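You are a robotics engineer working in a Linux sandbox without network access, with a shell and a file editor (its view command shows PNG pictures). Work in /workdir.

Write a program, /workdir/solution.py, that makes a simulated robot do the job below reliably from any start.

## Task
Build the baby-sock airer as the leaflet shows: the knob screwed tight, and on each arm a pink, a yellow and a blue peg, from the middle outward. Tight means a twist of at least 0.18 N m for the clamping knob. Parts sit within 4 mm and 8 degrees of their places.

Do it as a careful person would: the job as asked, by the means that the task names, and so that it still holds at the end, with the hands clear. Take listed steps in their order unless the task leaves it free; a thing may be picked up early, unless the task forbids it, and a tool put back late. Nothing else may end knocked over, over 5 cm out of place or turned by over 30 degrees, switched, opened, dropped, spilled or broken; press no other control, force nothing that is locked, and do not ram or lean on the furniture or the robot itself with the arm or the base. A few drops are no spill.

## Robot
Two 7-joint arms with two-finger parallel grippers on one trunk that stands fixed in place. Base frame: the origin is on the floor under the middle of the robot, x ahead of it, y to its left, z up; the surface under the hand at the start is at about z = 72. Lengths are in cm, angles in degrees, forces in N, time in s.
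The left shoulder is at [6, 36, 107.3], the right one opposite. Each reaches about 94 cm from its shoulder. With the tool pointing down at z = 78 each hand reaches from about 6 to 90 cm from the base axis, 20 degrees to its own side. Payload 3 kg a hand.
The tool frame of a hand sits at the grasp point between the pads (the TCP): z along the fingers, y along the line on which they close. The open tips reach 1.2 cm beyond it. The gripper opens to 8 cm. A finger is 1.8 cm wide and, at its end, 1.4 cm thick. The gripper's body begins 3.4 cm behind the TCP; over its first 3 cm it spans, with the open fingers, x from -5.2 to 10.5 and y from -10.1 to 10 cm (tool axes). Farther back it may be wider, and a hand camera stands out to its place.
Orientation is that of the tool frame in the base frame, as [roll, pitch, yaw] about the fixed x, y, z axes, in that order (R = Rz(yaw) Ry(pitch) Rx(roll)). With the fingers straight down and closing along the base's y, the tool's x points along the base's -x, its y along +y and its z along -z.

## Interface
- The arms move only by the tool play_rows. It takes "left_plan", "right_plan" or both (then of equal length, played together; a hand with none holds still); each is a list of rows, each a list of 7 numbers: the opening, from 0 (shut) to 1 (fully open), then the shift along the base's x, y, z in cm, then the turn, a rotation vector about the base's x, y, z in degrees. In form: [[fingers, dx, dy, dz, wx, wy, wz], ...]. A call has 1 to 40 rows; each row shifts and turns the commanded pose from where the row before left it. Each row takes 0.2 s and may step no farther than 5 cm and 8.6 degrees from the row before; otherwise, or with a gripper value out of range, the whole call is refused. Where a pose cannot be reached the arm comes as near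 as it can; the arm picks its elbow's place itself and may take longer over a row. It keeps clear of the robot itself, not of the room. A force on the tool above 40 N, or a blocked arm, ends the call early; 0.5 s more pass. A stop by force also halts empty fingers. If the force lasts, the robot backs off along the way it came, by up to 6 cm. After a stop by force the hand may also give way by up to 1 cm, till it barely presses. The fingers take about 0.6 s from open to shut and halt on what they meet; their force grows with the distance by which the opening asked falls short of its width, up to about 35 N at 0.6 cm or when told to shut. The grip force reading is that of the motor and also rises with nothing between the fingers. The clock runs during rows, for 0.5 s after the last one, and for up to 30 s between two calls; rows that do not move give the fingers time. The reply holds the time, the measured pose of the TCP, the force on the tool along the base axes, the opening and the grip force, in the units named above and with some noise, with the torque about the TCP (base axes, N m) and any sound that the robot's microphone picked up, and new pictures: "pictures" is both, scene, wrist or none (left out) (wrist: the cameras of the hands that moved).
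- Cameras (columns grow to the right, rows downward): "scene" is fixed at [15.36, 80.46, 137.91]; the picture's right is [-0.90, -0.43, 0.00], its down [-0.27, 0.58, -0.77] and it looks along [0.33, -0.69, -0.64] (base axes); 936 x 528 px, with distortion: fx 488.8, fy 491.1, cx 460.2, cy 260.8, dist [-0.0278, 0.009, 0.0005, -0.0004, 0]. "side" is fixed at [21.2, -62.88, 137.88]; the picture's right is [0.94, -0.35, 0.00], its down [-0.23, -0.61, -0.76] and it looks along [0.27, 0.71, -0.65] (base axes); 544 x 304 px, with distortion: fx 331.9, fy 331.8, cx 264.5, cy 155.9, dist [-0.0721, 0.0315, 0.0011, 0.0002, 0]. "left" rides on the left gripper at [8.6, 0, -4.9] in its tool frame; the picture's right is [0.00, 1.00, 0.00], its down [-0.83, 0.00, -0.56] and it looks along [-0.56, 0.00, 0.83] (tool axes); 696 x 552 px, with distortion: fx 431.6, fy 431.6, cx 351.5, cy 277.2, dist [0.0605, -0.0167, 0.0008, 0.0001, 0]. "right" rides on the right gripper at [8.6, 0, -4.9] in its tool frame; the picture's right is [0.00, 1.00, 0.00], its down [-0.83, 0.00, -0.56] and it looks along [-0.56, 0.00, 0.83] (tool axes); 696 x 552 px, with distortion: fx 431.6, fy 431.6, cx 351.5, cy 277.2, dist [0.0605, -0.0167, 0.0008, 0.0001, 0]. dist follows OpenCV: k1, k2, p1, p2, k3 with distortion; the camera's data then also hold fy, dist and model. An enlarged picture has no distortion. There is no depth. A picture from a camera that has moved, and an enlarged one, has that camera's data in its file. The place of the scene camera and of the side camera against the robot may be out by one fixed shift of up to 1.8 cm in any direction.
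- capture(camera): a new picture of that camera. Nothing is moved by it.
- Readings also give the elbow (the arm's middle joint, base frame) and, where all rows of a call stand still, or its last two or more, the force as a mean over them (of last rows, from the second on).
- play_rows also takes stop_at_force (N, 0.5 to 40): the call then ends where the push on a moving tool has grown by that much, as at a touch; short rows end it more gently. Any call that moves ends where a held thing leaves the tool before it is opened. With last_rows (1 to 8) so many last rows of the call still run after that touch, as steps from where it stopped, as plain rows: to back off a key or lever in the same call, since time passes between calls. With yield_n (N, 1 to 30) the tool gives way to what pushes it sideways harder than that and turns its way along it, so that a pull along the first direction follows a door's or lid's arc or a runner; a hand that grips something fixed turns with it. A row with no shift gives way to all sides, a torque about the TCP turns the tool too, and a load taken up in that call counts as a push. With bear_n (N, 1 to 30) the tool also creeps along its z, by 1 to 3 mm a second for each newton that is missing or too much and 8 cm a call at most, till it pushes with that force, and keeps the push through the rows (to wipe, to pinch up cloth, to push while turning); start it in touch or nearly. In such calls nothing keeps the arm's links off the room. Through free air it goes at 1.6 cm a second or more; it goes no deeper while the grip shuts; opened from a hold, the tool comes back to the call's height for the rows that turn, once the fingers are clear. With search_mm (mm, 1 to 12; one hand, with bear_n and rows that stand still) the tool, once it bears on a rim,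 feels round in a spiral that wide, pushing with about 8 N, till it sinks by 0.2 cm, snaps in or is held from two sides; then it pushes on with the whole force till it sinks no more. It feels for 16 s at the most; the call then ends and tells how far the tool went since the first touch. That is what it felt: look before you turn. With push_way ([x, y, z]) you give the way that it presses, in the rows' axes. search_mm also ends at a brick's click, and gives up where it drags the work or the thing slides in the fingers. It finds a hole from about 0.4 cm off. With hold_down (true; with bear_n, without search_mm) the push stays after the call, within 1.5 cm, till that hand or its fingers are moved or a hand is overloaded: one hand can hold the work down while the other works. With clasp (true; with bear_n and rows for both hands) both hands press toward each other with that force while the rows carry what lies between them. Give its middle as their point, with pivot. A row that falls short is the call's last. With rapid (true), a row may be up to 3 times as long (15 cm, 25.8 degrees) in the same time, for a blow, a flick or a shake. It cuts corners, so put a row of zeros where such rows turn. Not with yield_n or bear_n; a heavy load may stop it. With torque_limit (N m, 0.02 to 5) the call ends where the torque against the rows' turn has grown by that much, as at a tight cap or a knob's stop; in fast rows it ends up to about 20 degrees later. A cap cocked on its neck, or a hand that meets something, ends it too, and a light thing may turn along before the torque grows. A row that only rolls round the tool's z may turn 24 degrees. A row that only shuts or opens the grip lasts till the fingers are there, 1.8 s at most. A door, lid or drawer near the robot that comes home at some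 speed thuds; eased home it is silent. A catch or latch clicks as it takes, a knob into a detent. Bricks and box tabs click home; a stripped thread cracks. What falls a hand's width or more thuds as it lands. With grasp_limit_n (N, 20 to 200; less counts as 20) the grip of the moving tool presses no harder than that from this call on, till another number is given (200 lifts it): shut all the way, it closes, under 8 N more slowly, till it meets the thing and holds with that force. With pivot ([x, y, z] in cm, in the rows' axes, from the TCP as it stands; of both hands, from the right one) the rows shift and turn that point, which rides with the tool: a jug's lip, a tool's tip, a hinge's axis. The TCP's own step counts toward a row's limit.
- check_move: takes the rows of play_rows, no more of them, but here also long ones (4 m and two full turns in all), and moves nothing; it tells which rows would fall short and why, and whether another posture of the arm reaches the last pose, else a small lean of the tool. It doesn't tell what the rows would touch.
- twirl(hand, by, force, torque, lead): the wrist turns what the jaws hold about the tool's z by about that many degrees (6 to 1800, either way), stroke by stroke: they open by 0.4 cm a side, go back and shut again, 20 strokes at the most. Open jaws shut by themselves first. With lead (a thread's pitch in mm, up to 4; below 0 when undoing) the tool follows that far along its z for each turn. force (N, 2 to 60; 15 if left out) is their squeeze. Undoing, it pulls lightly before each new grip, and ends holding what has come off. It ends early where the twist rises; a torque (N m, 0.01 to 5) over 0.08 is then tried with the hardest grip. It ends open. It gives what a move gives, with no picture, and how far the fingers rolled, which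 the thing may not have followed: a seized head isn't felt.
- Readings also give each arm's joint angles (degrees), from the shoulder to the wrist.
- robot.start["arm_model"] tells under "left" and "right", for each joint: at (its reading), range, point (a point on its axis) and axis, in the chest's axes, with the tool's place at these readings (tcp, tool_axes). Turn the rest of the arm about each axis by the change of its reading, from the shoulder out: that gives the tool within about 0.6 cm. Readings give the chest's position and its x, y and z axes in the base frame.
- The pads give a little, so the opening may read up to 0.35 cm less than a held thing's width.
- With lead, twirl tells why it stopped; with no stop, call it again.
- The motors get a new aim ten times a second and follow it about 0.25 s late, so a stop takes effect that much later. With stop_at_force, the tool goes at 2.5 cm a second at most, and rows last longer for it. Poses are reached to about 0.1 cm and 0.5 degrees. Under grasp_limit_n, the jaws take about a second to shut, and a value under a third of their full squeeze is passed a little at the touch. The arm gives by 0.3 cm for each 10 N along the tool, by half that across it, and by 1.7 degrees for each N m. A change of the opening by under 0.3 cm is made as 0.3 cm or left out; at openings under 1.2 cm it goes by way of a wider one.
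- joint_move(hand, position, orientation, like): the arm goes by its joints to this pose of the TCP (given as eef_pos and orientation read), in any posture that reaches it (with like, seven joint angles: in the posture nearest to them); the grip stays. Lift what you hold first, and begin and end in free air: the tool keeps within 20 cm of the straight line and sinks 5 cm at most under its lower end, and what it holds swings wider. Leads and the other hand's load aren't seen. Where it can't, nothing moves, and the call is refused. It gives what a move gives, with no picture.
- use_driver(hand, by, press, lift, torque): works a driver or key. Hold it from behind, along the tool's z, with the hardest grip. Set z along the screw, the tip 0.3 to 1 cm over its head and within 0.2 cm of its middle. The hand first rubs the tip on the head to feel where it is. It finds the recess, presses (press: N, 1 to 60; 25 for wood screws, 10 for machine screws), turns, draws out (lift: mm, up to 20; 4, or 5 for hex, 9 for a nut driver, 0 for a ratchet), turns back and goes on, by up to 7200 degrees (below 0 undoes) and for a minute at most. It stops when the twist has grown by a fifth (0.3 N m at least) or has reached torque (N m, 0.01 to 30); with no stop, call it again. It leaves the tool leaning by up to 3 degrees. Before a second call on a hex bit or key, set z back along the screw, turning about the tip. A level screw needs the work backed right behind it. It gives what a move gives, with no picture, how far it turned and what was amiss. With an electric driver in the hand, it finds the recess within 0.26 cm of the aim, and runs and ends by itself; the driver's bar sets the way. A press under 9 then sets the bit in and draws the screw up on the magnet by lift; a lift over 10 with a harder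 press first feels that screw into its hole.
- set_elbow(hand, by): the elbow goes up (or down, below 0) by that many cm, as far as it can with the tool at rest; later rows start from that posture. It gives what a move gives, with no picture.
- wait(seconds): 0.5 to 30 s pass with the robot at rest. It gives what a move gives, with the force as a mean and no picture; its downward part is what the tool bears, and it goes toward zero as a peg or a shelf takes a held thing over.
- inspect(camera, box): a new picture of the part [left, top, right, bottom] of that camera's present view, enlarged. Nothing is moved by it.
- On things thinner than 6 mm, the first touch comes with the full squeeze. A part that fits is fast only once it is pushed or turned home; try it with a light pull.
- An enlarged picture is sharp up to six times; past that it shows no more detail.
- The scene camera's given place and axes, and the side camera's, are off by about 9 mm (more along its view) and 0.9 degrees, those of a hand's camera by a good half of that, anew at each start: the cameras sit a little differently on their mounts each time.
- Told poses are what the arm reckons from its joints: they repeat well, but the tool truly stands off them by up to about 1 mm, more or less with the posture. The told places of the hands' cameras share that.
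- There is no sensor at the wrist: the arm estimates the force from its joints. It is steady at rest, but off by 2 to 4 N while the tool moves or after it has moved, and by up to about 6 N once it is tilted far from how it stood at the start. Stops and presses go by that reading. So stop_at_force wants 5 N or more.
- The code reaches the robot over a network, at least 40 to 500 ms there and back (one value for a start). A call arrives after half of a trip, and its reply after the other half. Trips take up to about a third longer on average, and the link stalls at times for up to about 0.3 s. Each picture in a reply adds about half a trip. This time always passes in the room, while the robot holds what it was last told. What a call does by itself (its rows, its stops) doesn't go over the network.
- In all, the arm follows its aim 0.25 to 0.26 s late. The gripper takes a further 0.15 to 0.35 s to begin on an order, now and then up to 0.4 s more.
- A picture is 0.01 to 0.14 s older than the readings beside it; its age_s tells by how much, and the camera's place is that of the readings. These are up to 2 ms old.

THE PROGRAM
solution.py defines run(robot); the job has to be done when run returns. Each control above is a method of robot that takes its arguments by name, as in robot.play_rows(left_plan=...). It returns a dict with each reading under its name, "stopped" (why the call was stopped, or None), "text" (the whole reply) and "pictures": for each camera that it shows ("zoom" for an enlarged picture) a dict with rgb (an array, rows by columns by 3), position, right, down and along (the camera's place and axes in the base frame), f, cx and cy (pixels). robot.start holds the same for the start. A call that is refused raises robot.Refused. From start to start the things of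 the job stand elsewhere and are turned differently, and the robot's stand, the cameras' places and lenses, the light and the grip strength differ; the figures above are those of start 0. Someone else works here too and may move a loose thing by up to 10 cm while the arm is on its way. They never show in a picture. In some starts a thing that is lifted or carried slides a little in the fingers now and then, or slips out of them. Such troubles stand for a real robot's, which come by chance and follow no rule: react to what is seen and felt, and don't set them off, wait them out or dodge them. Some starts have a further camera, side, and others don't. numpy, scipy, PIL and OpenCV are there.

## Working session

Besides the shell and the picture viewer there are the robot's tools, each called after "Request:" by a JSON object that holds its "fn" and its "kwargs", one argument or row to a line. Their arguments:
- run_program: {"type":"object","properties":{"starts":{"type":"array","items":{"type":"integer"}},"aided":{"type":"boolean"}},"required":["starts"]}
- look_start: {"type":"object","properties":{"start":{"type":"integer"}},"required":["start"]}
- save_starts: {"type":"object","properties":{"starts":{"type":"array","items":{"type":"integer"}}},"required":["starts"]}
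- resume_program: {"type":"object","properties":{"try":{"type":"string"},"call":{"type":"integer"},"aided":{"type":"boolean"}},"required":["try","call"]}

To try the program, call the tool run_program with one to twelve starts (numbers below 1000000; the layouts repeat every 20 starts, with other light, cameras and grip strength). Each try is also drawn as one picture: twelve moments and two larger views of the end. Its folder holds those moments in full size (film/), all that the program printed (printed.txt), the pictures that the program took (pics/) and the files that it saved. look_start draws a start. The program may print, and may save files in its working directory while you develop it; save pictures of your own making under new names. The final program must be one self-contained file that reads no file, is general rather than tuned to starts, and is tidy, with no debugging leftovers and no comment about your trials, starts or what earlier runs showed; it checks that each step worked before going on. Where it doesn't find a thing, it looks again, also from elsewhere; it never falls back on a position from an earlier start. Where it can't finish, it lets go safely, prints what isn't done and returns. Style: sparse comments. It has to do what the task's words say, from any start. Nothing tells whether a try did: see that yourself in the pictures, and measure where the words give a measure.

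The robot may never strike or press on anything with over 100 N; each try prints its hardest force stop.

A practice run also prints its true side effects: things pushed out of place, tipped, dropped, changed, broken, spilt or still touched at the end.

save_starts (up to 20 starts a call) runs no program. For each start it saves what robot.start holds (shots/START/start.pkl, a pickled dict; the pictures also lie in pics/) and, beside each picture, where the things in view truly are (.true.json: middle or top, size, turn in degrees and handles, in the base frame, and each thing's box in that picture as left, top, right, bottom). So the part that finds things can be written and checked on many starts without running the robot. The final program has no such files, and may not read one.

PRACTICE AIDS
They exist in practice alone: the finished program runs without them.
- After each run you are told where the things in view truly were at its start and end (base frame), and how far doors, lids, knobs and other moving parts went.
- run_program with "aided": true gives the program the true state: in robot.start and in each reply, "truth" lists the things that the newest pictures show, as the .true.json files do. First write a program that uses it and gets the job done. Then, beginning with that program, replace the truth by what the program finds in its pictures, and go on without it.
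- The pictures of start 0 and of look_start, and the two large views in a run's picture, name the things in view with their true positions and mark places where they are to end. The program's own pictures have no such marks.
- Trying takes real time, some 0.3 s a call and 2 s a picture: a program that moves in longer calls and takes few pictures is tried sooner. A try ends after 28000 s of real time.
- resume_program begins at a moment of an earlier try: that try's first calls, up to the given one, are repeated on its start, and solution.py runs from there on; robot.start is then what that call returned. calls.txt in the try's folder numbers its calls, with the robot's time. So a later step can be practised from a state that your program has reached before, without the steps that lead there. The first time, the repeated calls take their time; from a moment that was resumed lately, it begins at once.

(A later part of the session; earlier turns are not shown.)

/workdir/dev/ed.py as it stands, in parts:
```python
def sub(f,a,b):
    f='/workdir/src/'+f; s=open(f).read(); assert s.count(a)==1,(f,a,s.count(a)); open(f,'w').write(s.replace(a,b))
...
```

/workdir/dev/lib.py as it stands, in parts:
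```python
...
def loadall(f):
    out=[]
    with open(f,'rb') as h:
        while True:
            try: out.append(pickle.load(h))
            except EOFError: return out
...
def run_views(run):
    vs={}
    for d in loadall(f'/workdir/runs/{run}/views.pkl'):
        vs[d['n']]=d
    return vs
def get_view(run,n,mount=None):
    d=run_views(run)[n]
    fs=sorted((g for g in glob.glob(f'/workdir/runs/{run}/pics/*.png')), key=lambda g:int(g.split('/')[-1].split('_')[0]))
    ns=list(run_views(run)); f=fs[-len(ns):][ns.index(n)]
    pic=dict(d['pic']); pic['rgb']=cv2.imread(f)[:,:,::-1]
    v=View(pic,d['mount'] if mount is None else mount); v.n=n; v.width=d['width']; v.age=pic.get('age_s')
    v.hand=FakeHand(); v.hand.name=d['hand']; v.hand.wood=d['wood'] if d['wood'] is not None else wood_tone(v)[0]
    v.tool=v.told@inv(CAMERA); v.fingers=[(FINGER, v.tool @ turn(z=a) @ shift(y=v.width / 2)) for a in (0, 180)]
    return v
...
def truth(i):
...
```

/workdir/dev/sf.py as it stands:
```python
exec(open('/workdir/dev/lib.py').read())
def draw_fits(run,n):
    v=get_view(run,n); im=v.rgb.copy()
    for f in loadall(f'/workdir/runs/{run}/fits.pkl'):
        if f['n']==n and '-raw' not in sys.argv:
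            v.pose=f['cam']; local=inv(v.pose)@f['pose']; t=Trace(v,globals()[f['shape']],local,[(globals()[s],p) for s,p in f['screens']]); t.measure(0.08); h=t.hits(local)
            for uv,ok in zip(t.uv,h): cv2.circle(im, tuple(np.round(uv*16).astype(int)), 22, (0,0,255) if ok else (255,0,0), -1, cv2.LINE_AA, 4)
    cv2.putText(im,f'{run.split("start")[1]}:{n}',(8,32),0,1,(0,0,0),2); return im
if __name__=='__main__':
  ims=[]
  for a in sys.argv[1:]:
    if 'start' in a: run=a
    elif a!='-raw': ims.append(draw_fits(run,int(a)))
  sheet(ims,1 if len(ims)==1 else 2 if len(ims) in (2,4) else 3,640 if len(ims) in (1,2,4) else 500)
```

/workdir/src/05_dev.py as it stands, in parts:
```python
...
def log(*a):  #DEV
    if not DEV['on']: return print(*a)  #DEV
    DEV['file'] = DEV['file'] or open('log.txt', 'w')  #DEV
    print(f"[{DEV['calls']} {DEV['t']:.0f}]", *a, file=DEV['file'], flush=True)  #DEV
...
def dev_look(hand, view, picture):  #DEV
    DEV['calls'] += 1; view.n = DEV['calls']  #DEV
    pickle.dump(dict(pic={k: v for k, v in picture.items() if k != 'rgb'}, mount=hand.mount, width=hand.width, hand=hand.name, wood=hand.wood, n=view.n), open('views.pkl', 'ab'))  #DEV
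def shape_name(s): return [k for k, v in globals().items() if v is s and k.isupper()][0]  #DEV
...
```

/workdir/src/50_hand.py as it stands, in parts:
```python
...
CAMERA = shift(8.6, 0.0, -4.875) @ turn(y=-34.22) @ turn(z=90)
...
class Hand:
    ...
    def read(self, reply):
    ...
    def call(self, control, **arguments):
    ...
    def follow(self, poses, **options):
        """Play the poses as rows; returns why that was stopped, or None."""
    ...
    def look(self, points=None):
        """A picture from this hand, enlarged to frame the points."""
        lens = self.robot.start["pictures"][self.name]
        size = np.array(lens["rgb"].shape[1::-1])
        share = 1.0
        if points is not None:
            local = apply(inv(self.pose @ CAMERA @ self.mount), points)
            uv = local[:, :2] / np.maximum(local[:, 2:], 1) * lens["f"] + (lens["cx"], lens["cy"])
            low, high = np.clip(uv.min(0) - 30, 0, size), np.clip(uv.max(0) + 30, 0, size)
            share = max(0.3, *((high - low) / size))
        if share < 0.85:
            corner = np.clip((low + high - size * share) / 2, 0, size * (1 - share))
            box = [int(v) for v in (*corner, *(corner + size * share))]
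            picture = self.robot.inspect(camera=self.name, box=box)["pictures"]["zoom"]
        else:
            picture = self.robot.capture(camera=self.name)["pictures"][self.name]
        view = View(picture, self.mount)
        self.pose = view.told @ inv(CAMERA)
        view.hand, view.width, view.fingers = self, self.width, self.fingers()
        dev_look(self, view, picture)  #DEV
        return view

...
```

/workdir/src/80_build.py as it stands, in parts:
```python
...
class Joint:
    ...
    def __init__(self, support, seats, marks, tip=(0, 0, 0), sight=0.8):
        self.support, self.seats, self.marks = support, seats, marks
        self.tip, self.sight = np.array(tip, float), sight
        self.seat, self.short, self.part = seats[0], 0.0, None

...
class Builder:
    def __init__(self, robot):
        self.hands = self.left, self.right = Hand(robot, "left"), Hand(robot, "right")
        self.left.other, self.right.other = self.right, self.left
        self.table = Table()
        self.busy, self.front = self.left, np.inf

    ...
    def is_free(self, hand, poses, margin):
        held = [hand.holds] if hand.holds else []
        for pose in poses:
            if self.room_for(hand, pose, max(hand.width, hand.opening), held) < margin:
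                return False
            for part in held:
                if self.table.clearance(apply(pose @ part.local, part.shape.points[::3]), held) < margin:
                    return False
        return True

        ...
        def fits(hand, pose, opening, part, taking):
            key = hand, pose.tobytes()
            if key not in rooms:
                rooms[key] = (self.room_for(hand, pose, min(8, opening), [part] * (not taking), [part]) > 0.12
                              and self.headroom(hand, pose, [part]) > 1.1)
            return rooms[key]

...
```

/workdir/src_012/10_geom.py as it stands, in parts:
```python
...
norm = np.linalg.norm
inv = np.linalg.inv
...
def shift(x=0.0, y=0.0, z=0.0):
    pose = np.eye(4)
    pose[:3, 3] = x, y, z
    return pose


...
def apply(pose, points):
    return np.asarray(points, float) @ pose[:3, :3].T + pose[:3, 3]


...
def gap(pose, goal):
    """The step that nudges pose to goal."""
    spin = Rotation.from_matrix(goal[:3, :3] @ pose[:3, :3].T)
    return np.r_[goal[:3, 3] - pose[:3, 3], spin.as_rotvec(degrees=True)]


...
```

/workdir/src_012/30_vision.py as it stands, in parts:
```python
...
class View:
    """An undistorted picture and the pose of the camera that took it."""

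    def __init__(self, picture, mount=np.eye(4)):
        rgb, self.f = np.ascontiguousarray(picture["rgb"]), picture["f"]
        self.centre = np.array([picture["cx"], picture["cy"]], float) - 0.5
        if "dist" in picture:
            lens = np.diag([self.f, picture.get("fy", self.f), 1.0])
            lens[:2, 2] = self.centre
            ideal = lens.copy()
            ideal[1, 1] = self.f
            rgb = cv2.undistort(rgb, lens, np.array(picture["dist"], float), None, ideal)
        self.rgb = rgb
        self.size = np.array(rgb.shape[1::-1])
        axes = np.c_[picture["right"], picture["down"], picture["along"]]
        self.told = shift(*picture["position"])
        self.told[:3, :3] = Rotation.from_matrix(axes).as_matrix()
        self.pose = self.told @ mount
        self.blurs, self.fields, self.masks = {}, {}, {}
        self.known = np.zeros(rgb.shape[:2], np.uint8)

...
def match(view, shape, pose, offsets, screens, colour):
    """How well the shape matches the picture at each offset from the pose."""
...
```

```bash
cd /workdir && python3 - <<'E'
exec(open('/workdir/dev/lib.py').read())
for d in sorted(glob.glob('runs/027_start*')+glob.glob('runs/012_start*')):
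    r=d[5:]; vs=run_views(r); P={}
    for l in open(d+'/log.txt'):
        m=re.match(r'\[(\d+) \d+\]\s+\. \w+ (\w) \d+ \[([^\]]*)\]',l)
        if m: P[int(m[1])]=(m[2],np.array(m[3].split(),float))
    out={'l':[],'r':[]}
    for n,v in vs.items():
        if n-1 in P and P[n-1][0]==v['hand'][0]:
            p=v['pic']; told=shift(*p['position']); told[:3,:3]=Rotation.from_matrix(np.c_[p['right'],p['down'],p['along']]).as_matrix()
            out[v['hand'][0]].append(told[:3,:3].T@((told@inv(CAMERA))[:3,3]-P[n-1][1]))
    print(r,*[f'{k} {np.mean(o,0)} {np.std(o,0)} first {o[0]}' for k,o in out.items() if o])
E
head -12 runs/027_start20/calls.txt | cut -c1-300
```

```text
012_start21 l [-0.045  0.036  0.001] [0.033 0.051 0.029] first [-0.086 -0.005 -0.008] r [-0.014 -0.086 -0.018] [0.083 0.052 0.028] first [-0.118  0.021  0.018]
012_start25 l [-0.018  0.    -0.015] [0.033 0.035 0.03 ] first [-0.009 -0.071 -0.076] r [ 0.049 -0.009  0.017] [0.043 0.055 0.041] first [-0.034 -0.044 -0.001]
012_start26 l [0.011 0.023 0.007] [0.041 0.023 0.027] first [-0.046 -0.01  -0.035] r [-0.02  -0.026 -0.008] [0.061 0.053 0.047] first [-0.08   0.035  0.028]
012_start27 l [ 0.013  0.01  -0.012] [0.029 0.021 0.032] first [0.007 0.058 0.075] r [-0.046  0.014  0.031] [0.047 0.041 0.034] first [0.053 0.052 0.041]
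012_start30 l [-0.007  0.021 -0.001] [0.052 0.05  0.026] first [-0.117  0.007 -0.017] r [-0.014 -0.058 -0.011] [0.075 0.062 0.035] first [-0.127  0.012 -0.008]
012_start32 l [ 0.01  -0.028 -0.015] [0.054 0.05  0.029] first [0.07  0.034 0.017] r [-0.015  0.032  0.023] [0.111 0.079 0.05 ] first [0.172 0.015 0.076]
012_start35 l [-0.006  0.037  0.002] [0.044 0.032 0.021] first [-0.082  0.022 -0.037] r [-0.024 -0.06  -0.022] [0.071 0.043 0.025] first [-0.095  0.086  0.041]
012_start36 l [ 0.041 -0.018 -0.019] [0.036 0.05  0.029] first [ 0.074  0.015 -0.003] r [-0.054  0.006  0.035] [0.097 0.086 0.053] first [ 0.114 -0.006  0.013]
012_start37 l [0.012 0.046 0.009] [0.058 0.053 0.036] first [-0.12   0.095 -0.023] r [-0.067 -0.029  0.012] [0.042 0.062 0.043] first [-0.061  0.072  0.063]
012_start42 l [ 0.02  -0.015 -0.015] [0.037 0.031 0.029] first [ 0.035  0.014 -0.003] r [0.03  0.033 0.018] [0.049 0.054 0.032] first [ 0.045 -0.013 -0.021]
012_start44 l [ 0.029  0.009 -0.01 ] [0.036 0.047 0.031] first [0.053 0.047 0.027] r [-0.048 -0.002  0.016] [0.066 0.075 0.038] first [0.113 0.049 0.053]
012_start59 l [ 0.009 -0.02  -0.02 ] [0.03  0.031 0.025] first [ 0.028 -0.022 -0.066] r [-0.006  0.006  0.018] [0.059 0.054 0.026] first [ 0.057 -0.041  0.002]
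027_start20 l [-0.011 -0.007  0.315] [0.035 0.032 0.029] first [-0.01  -0.054  0.328]
027_start23 l [0.002 0.016 0.002] [0.025 0.032 0.026] first [-0.019  0.004 -0.036] r [ 0.038 -0.032 -0.011] [0.058 0.04  0.03 ] first [-0.058  0.02   0.001]
027_start24 l [-0.001  0.035  0.006] [0.033 0.021 0.025] first [-0.07   0.011 -0.035] r [-0.017 -0.055 -0.02 ] [0.066 0.027 0.022] first [-0.055  0.071  0.027]
027_start28 l [ 0.021  0.025 -0.007] [0.038 0.037 0.024] first [-0.016  0.087  0.   ] r [-0.048  0.027  0.023] [0.045 0.057 0.029] first [0.008 0.098 0.059]
027_start29 l [-0.046  0.017  0.009] [0.03  0.037 0.03 ] first [-0.05  -0.038  0.047] r [ 0.042 -0.054 -0.011] [0.066 0.052 0.041] first [-0.019 -0.135  0.023]
027_start33 l [ 0.014 -0.011 -0.018] [0.034 0.031 0.023] first [0.039 0.002 0.041] r [ 0.028 -0.053 -0.025] [0.024 0.065 0.027] first [-0.017  0.076  0.025]
027_start38 l [ 0.017 -0.012 -0.031] [0.037 0.032 0.031] first [0.036 0.003 0.036]
027_start50 l [-0.038  0.011  0.   ] [0.032 0.039 0.023] first [-0.064 -0.072 -0.009] r [-0.014 -0.059 -0.014] [0.065 0.037 0.028] first [-0.108 -0.057  0.002]
027_start52 l [0.021 0.026 0.2  ] [0.039 0.032 0.019] first [-0.013  0.057  0.206] r [-0.079 -0.016  0.01 ] [0.048 0.073 0.037] first [0.02  0.09  0.033]
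027_start57 l [-0.011 -0.016 -0.018] [0.032 0.027 0.022] first [-0.022 -0.067 -0.059] r [0.021 0.03  0.028] [0.043 0.052 0.03 ] first [ 0.048 -0.046 -0.02 ]
027_start64 l [ 0.034 -0.025 -0.041] [0.024 0.043 0.031] first [ 0.02   0.053 -0.054] r [-0.028  0.037  0.046] [0.067 0.053 0.031] first [ 0.079 -0.004  0.025]
027_start70 l [0.033 0.026 0.004] [0.036 0.041 0.026] first [ 0.005  0.065 -0.024] r [-0.074  0.029  0.025] [0.07  0.076 0.042] first [0.06  0.19  0.117]
1 2.1 s play_rows
2 2.6 s capture
3 3.2 s capture
4 12.6 s play_rows
5 12.9 s capture
6 13.5 s capture
7 17.5 s play_rows
8 17.9 s capture
9 18.4 s capture
10 30.1 s play_rows
11 32.4 s play_rows
12 32.8 s capture
```

```bash
cd /workdir && cat > /tmp/frames.py <<'E'
exec(open('/workdir/dev/lib.py').read())
rows=[]; held=[]
for d in sorted(glob.glob('runs/027_start*')+glob.glob('runs/012_start*')):
    r=d[5:]; vs=run_views(r); P={}; st=int(r.split('start')[1])
    if st in (20,52): continue
    for l in open(d+'/log.txt'):
        m=re.match(r'\[(\d+) \d+\]\s+\. \w+ (\w) \d+ \[([^\]]*)\]',l)
        if m: P[int(m[1])]=(m[2],np.array(m[3].split(),float))
    D={}
    for n,v in vs.items():
        if n-1 in P and P[n-1][0]==v['hand'][0]:
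            p=v['pic']; told=shift(*p['position']); told[:3,:3]=Rotation.from_matrix(np.c_[p['right'],p['down'],p['along']]).as_matrix()
            D[n]=(told@inv(CAMERA))[:3,3]-P[n-1][1]
    T=truth(st)
    for f in loadall(d+'/fits.pkl'):
        if f['n'] in D and f['n']>9 and f['shape'] in ('DISH','HUB','ARM','FOOT','PEG'):
            s=globals()[f['shape']]
            e=[apply(f['pose'],s.middle)-apply(p,s.middle) for q,p in T if q is s]
            if e:
                e=min(e,key=norm)
                if norm(e)<0.4: rows.append((f['shape'],vs[f['n']]['hand'],e,D[f['n']]))
for s in ('DISH','HUB','ARM','FOOT','PEG'):
  for h in ('left','right'):
    E=np.array([e for a,b,e,d in rows if a==s and b==h]); Dd=np.array([d for a,b,e,d in rows if a==s and b==h])
    if len(E)>5: print(s,h,len(E),'pic',E.mean(0),E.std(0),'reading',(E-Dd).std(0),'double',(E+Dd).std(0),'d',Dd.std(0),'slope',np.array([np.polyfit(Dd[:,i],E[:,i],1)[0] for i in range(3)]))
E
python3 /tmp/frames.py
```

```text
DISH left 22 pic [-0.003  0.027  0.048] [0.044 0.065 0.025] reading [0.038 0.047 0.027] double [0.063 0.095 0.042] d [0.028 0.039 0.025] slope [0.804 1.155 0.412]
HUB left 24 pic [ 0.037 -0.039  0.025] [0.088 0.129 0.031] reading [0.104 0.089 0.032] double [0.093 0.177 0.046] d [0.044 0.055 0.025] slope [-0.262  1.933  0.446]
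ARM left 24 pic [-0.007  0.009  0.047] [0.066 0.062 0.039] reading [0.051 0.048 0.043] double [0.096 0.112 0.046] d [0.039 0.059 0.022] slope [1.12  0.722 0.116]
ARM right 49 pic [ 0.018 -0.017  0.025] [0.086 0.102 0.034] reading [0.073 0.076 0.034] double [0.124 0.172 0.042] d [0.055 0.086 0.017] slope [0.828 0.809 0.517]
FOOT left 47 pic [0.009 0.029 0.038] [0.087 0.076 0.054] reading [0.076 0.062 0.054] double [0.11  0.112 0.062] d [0.037 0.05  0.023] slope [1.201 0.887 0.436]
PEG left 52 pic [-0.035  0.027  0.014] [0.082 0.052 0.038] reading [0.083 0.05  0.036] double [0.098 0.084 0.052] d [0.038 0.045 0.022] slope [0.469 0.567 0.684]
PEG right 126 pic [ 0.011 -0.058 -0.009] [0.133 0.086 0.028] reading [0.09  0.051 0.033] double [0.184 0.156 0.041] d [0.057 0.078 0.024] slope [1.973 0.886 0.254]
```

```bash
cd /workdir && cat dev/make.sh && cp -r src src_027 && cat > dev/x_cap.py <<'E'

def run(robot):
    b = Builder(robot); h = b.left
    for dz, dy in ((-4.5, 0), (0, 4.5), (3, -3)):
        h.follow([shift(0, dy * k, dz * k) @ h.aim for k in (1, 2, 2.8, 3)])
        a = h.pose
        for what in ("capture", "inspect"):
            r = robot.capture(camera="left") if what == "capture" else robot.inspect(camera="left", box=[100, 100, 400, 338])
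            print(what, list(r), r["text"][:300])
            p = list(r["pictures"].values())[0]
            print(gap(a, View(p).told @ inv(CAMERA)).round(3).tolist(), p["age_s"])
        h.call("wait", seconds=0.5)
        print("creep", gap(a, h.pose).round(3).tolist())
E
dev/make.sh dev/x_cap.py
```

```text
#!/bin/bash
cd /workdir
if [ "$1" = final ]; then cat src/*.py | grep -v '#DEV' > solution.py; else cat src/*.py $1 > solution.py; fi
python3 -c "import ast;ast.parse(open('/workdir/solution.py').read())" && wc -l solution.py
1976 solution.py
```

Request:
{"fn": "run_program", "kwargs": {
  "starts": [20]
}}

```text
start 20: the program ran to its end; ended at 12 s after 12 calls; force stops 0; side effects: none; picture: runs/028_start20/film.png
truly, at the start (base frame, cm): weighted airer foot middle [46.9, 9.1, 74.3], turned -20.0 degrees; drip dish middle [46.3, 44.0, 73.4], turned -88.0 degrees; square mast middle [32.8, 31.6, 80.8], turned -88.0 degrees; square hub middle [33.9, 49.4, 73.6], turned 83.0 degrees; airer arm middle [50.3, -11.7, 74.4], turned -4.0 degrees; pink hanging peg middle [32.7, -17.5, 76.4], turned -94.0 degrees; yellow hanging peg middle [38.5, -13.9, 76.4], turned -94.0 degrees; blue hanging peg middle [33.2, -9.5, 76.4], turned -94.0 degrees; airer arm middle [49.9, -17.6, 74.4], turned -4.0 degrees; pink hanging peg middle [31.9, -29.5, 76.4], turned -94.0 degrees; yellow hanging peg middle [37.8, -25.9, 76.4], turned -94.0 degrees; blue hanging peg middle [32.4, -21.5, 76.4], turned -94.0 degrees; airer arm middle [49.5, -23.6, 74.4], turned -4.0 degrees; pink hanging peg middle [38.3, -17.9, 76.4], turned -94.0 degrees; yellow hanging peg middle [32.9, -13.5, 76.4], turned -94.0 degrees; blue hanging peg middle [38.8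, -9.9, 76.4], turned -94.0 degrees
truly, at the end (base frame, cm): weighted airer foot middle [46.9, 9.1, 74.3], turned -20.0 degrees; drip dish middle [46.3, 44.0, 73.4], turned -88.0 degrees; square mast middle [32.8, 31.6, 80.8], turned -88.0 degrees; square hub middle [33.9, 49.4, 73.6], turned 83.0 degrees; airer arm middle [50.3, -11.7, 74.4], turned -4.0 degrees; pink hanging peg middle [32.7, -17.5, 76.4], turned -94.0 degrees; yellow hanging peg middle [38.5, -13.9, 76.4], turned -94.0 degrees; blue hanging peg middle [33.2, -9.5, 76.4], turned -94.0 degrees; airer arm middle [49.9, -17.6, 74.4], turned -4.0 degrees; pink hanging peg middle [31.9, -29.5, 76.4], turned -94.0 degrees; yellow hanging peg middle [37.8, -25.9, 76.4], turned -94.0 degrees; blue hanging peg middle [32.4, -21.5, 76.4], turned -94.0 degrees; airer arm middle [49.5, -23.6, 74.4], turned -4.0 degrees; pink hanging peg middle [38.3, -17.9, 76.4], turned -94.0 degrees; yellow hanging peg middle [32.9, -13.5, 76.4], turned -94.0 degrees; blue hanging peg middle [38.8, -9.9, 76.4], turned -94.0 degrees
capture ['stopped', 'text', 'taken', 'pictures'] taken
[0.154, 0.008, -0.267, 0.056, -0.05, 0.023] 0.021
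inspect ['stopped', 'text', '2.33 times; it has an f, cx and cy of its own', 'pictures'] 2.33 times; it has an f, cx and cy of its own
[0.144, 0.009, -0.257, 0.056, -0.05, 0.03] 0.021
creep [0.01, 0.0, 0.01, 0.0, 0.0, 0.0]
capture ['stopped', 'text', 'taken', 'pictures'] taken
[0.113, -0.022, -0.229, 0.141, -0.037, 0.029] 0.025
inspect ['stopped', 'text', '2.33 times; it has an f, cx and cy of its own', 'pictures'] 2.33 times; it has an f, cx and cy of its own
[0.123, -0.031, -0.231, 0.151, -0.029, 0.028] 0.034
creep [0.0, -0.04, 0.02, 0.1, -0.0, -0.0]
capture ['stopped', 'text', 'taken', 'pictures'] taken
[0.154, 0.063, -0.258, -0.039, 0.055, 0.049] 0.025
inspect ['stopped', 'text', '2.33 times; it has an f, cx and cy of its own', 'pictures'] 2.33 times; it has an f, cx and cy of its own
[0.153, 0.06, -0.269, -0.048, 0.061, 0.038] 0.044
creep [0.01, 0.02, -0.01, -0.1, 0.0, -0.0]
```

```bash
cd /workdir && cat > /tmp/e.py <<'E'
exec(open('/workdir/dev/ed.py').read())
sub('src/30_vision.py','''    def __init__(self, picture, mount=np.eye(4)):''','''    def __init__(self, picture, told=np.eye(4), mount=np.eye(4)):''')
sub('src/30_vision.py','''        axes = np.c_[picture["right"], picture["down"], picture["along"]]
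        self.told = shift(*picture["position"])
        self.told[:3, :3] = Rotation.from_matrix(axes).as_matrix()
        self.pose = self.told @ mount
''','''        self.told, self.pose = told, told @ mount
''')
sub('src/50_hand.py','''        view = View(picture, self.mount)
        self.pose = view.told @ inv(CAMERA)
''','''        view = View(picture, self.pose @ CAMERA, self.mount)
''')
sub('src/05_dev.py','mount=hand.mount,','mount=hand.mount, told=view.told,')
sub('dev/lib.py','''    v=View(pic,d['mount'] if mount is None else mount)''','''    told=shift(*pic['position']); told[:3,:3]=Rotation.from_matrix(np.c_[pic['right'],pic['down'],pic['along']]).as_matrix()
    v=View(pic,d.get('told',told),d['mount'] if mount is None else mount)''')
sub('src/80_build.py','''            else:
                return False
        # A peg''','''            else:
                return height < rest + 0.45
        # A peg''')
E
cat dev/ed.py; python3 /tmp/e.py; awk -F'[][ ]+' '$2>=105 && $2<=146' runs/027_start33/log.txt | cut -c1-190
```

```text
def sub(f,a,b):
    f='/workdir/src/'+f; s=open(f).read(); assert s.count(a)==1,(f,a,s.count(a)); open(f,'w').write(s.replace(a,b))
def between(f,a,b,new):
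    f='/workdir/src/'+f; s=open(f).read(); i=s.index(a); j=s.index(b,i) if b else len(s); open(f,'w').write(s[:i]+new+s[j:])
[105 171]     . play_ l 10 [46.43 -3.15 79.93] F [ 0.7 -1.5 -0.1] w 4.05 q [  37   29    6  124   -7   28 -129]  
[106 171]   fit 106 arm share 0.97 of 328 moved [ 0.08 -0.03  0.04  0.06  0.01 -0.  ] at [46.78 -3.01 74.46]
[107 174]     . play_ l 9 [46.51 -3.22 76.03] F [ 1.2 -2.7 -0.9] w 4.05 q [  38   35    6  122   -8   24 -128]  
[107 174]   grasp miss [ 0.02  0.2  -0.01  0.12 -0.01 -0.24]
[108 175]     . play_ l 1 [46.51 -3.22 76.04] F [ 1.2 -2.8 -0.8] w 2.72 q [  38   35    6  122   -8   24 -128]  
[109 176]     . play_ l 3 [46.55 -3.21 78.33] F [ 0.1 -1.3 -1. ] w 2.72 q [  37   32    7  123   -8   26 -129]  
[110 182]     . play_ l 24 [41.38 27.99 92.98] F [-0.4 -0.6 -2.3] w 2.72 q [ 13 -16   0 160  -1  39 -32]  
[111 182]   fit 111 arm share 0.92 of 192 moved [ 0.01  0.01 -0.02  0.34 -0.49  0.04] at [41.14 28.24 91.43]
[111 182]   fit 111 hub share 1.00 of 68 moved [-0.22 -0.19 -0.02 -0.1  -1.2  -0.02] at [42.84 19.63 86.94]
[112 184]     . play_ l 6 [37.02 19.46 92.97] F [-1.6 -0.4 -1.4] w 2.72 q [ 20 -19   8 162   4  40 -21]  
[113 184]   fit 113 arm share 0.93 of 234 moved [-0.2   0.23  0.76 16.57 17.33 -0.19] at [36.56 20.   92.13]
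[113 184]   fit 111 hub share 0.96 of 74 moved [ 0.01 -0.01 -0.   -0.05 -0.27  0.13] at [42.85 19.62 86.94]
[113 184]   fit 113 hub share 0.96 of 74 moved [ 0.01 -0.01 -0.   -0.05 -0.27  0.13] at [42.85 19.62 86.94]
[114 186]     . play_ l 5 [37.78 24.81 91.34] F [ 0.8 -2.2 -2.1] w 2.72 q [ 13 -22  16 174  63  13 -76]  
[114 186]   line up [-0.01 -0.01  2.58]
[115 188]     . play_ l 6 [37.76 24.86 89.91] F [ 2.6 -1.8 -0.3] w 2.72 q [ 17 -18  13 172  70  10 -84]  
[115 188]   lower [-0.   -0.02  1.14] [ 2.6 -1.8 -0.3]
[116 188]   fit 116 arm share 0.94 of 235 moved [ 0.01 -0.   -0.    0.    0.   -0.  ] at [37.63 25.11 88.91]
[116 188]   tenon [ 0.03 -0.09  1.16]
[117 190]     . play_ l 5 [37.78 24.84 88.82] F [ 1.1 -0.9  1.3] w 2.72 q [ 19 -14  11 170  78   9 -92]  
[117 190]   lower [-0.08  0.03  0.08] [ 1.1 -0.9  1.3]
[118 192]     . play_ l 1 [37.78 24.85 88.83] F [ 1.9 -1.2 -2.2] w 3.72 q [ 19 -14  11 170  79   9 -92]  {'heard': 'thud'}
[119 194]     . play_ l 4 [37.82 24.81 92.65] F [ 1.8 -1.8 -2.7] w 3.72 q [  6 -27  23 174  60  19 -74]  
[120 194]   fit 120 arm share 0.32 of 281 moved [ 0.05  0.03 -0.05  0.16  0.62  0.43] at [37.62 25.1  87.7 ]
[120 194]   seated [-0.02 -0.1  -0.11  0.35 -0.55  0.42] 0.32
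[120 194] SETBACK the arm is not in its place
[120 194] find arm [37.58 25.06 87.75]
[121 198]     . play_ l 15 [ 36.82  24.45 105.01] F [-0.4 -1.6 -0.3] w 8.0 q [   8  -49   21  166    0   48 -127]  
[122 198]   suspect 1.5 [35.49 28.35 73.76] 0 -75
[122 198]   suspect 1.41 [36.09 25.65 73.76] 0 105
[122 198]   suspect 1.31 [35.44 28.26 75.7 ] 180 -75
[122 198]   suspect 1.15 [36.03 25.71 75.7 ] 180 105
[122 198]   suspect 1.14 [35.3  29.06 73.76] 0 105
[123 230]     . play_ l 5 [38.74 30.11 91.69] F [ 2.4 -0.9 -2.8] w 8.0 q [   4  -21    7  167    5   34 -143]  
[125 237]     . play_ l 27 [33.47 24.88 91.65] F [ 0.4 -1.4 -0.8] w 8.0 q [-19 -41  53 171  46  46  51]  
[126 237]   fit 122 identify arm share 0.88 of 1162 moved [0. 0. 0. 0. 0. 0.] at [35.7  28.31 74.31]
[126 237]   fit 124 identify arm share 0.88 of 1162 moved [0. 0. 0. 0. 0. 0.] at [35.7  28.31 74.31]
[126 237]   fit 126 identify arm share 0.88 of 1162 moved [0. 0. 0. 0. 0. 0.] at [35.7  28.31 74.31]
[126 237]   cand 0.88 1162 [35.7  28.31 74.31] 9 0.88
[126 237]   cand 0.77 1280 [35.45 28.52 76.28] 171 0.89
[126 237]   cand 0.66 1175 [36.49 25.56 74.7 ] 9 0.87
[126 237]   cand 0.61 1306 [36.24 25.76 76.67] 171 0.83
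[126 237] FOUND arm [35.7  28.31 74.31] tilt 9 yaw -74
[126 237] choose arm left 4.84 lean 30 22 yaw 0 site [ 5.16 -0.    1.01] spare 1.3 short 0
[127 242]     . play_ l 3 [ 33.44  24.94 105.92] F [ 1.4  0.3 -4.1] w 4.1 q [-19 -58  37 160  32  75  53]  
[128 243]     . play_ l 2 [ 39.36  22.6  105.93] F [ 1.4 -1.8 -0.3] w 4.1 q [-26 -45  43 150  31  69  55]  
[129 245]     . joint l 0 [ 39.51  22.75 105.98] F [ 1.4 -1.8 -2.1] w 4.1 q [ 21 -33   0 152   0  61  81]  
[130 247]     . play_ l 8 [35.38 28.89 79.76] F [ 0.3 -3.5 -0.2] w 4.1 q [ 46   6 -33 165 110  28  11]  
[131 247]   fit 131 arm share 0.98 of 274 moved [-0.02 -0.    0.07  0.2  -0.07  0.03] at [35.67 28.31 74.39]
[132 250]     . play_ l 9 [35.36 28.85 75.82] F [ 0.9 -1.6 -1.4] w 4.1 q [ 45  17 -31 162 119  36   4]  
[132 250]   grasp miss [ 0.    0.03  0.01  0.15 -0.04 -0.18]
[133 251]     . play_ l 1 [35.36 28.85 75.83] F [ 0.9 -1.6 -1.4] w 2.76 q [ 45  17 -31 162 119  36   4]  
[134 252]     . play_ l 3 [35.37 28.86 78.14] F [ 0.3 -0.8 -1.1] w 2.76 q [ 45  10 -32 164 114  31   8]  
[135 258]     . play_ l 25 [36.19 28.43 93.99] F [ 0.1 -1.8 -3.8] w 2.76 q [-92  38  98 145 163 -33 -72]  {'left hand out of reach, approached as far as the arm can': 'row 7 (row 7: joint 5,
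[136 258]     . play_ l 3 [36.07 28.4  94.18] F [-0.1 -0.6 -2. ] w 2.76 q [-93  38  99 146 164 -33 -72]  {'left hand out of reach, approached as far as the arm can': 'row 1 (row 1: joint 5, 
[137 259]     . play_ l 3 [36.12 28.29 94.38] F [ 0.2 -2.1 -1.3] w 2.76 q [-93  38  99 146 164 -33 -72]  {'left hand out of reach, approached as far as the arm can': 'row 1 (row 1: joint 5, 
[138 260]     . play_ l 19 [36.19 28.21 94.22] F [ 0.9 -2.7 -2.4] w 2.76 q [-92  38  99 145 163 -33 -72]  {'left hand out of reach, approached as far as the arm can': 'row 1 (row 1: joint 5,
[139 261]     . play_ l 3 [36.21 28.12 94.47] F [ 0.8 -2.6 -2.8] w 2.76 q [-92  38  99 145 163 -33 -72]  {'left hand out of reach, approached as far as the arm can': 'row 1 (row 1: joint 5, 
[140 262]     . play_ l 3 [36.29 27.99 94.72] F [ 2.7 -3.1 -2.2] w 2.76 q [-93  38 100 146 164 -33 -72]  {'left hand out of reach, approached as far as the arm can': 'row 1 (row 1: joint 5, 
[140 262] SETBACK the left hand did not get there (out of reach)
[141 264]     . play_ l 4 [35.37 28.92 83.9 ] F [ 1.1 -2.  -2.3] w 2.76 q [-81  34  83 155 144 -10 -44]  
[142 268]     . play_ l 17 [35.35 28.89 75.86] F [ 0.  -1.5 -1.9] w 2.76 q [-54  33  53 152 140   5 -42]  
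[143 269]     . play_ l 1 [35.36 28.91 75.86] F [ 0.1 -1.4 -1.6] w 3.76 q [-54  33  53 152 140   5 -42]  
[144 270]     . play_ l 4 [35.42 28.9  81.82] F [-0.6 -0.6 -3.6] w 3.76 q [-75  32  77 155 139  -6 -38]  
[144 270] find arm [35.65 28.35 74.42]
[145 272]     . play_ l 6 [35.33 28.8  98.72] F [ 0.4 -1.  -3.7] w 7.97 q [-110   39  119  150  163  -33  -52]  {'left hand out of reach, approached as far as the arm can': 'row 5 (row 5: jo
[146 273]     . play_ l 2 [35.63 28.68 98.92] F [ 0.8 -0.1 -4.8] w 7.97 q [-110   38  119  149  164  -33  -52]  {'left hand out of reach, approached as far as the arm can': 'row 1 (row 1: joTraceback (most recent call last):
  File "/tmp/e.py", line 2, in <module>
    sub('src/30_vision.py','''    def __init__(self, picture, mount=np.eye(4)):''','''    def __init__(self, picture, told=np.eye(4), mount=np.eye(4)):''')
    ~~~^^^^^^^^^^^^^^^^^^^^^^^^^^^^^^^^^^^^^^^^^^^^^^^^^^^^^^^^^^^^^^^^^^^^^^^^^^^^^^^^^^^^^^^^^^^^^^^^^^^^^^^^^^^^^^^^^^^^^^^^^^^^^^^^^^^^^^^^^^^^^^^^^^^^
  File "<string>", line 3, in sub
FileNotFoundError: [Errno 2] No such file or directory: '/workdir/src/src/30_vision.py'
```

```bash
cd /workdir && sed -i "s#sub('src/#sub('#; s#sub('dev/lib.py'#sub('../dev/lib.py'#" /tmp/e.py && python3 /tmp/e.py && python3 dev/sf.py 027_start33 111 113 116 120
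```

```text
(no output)
```

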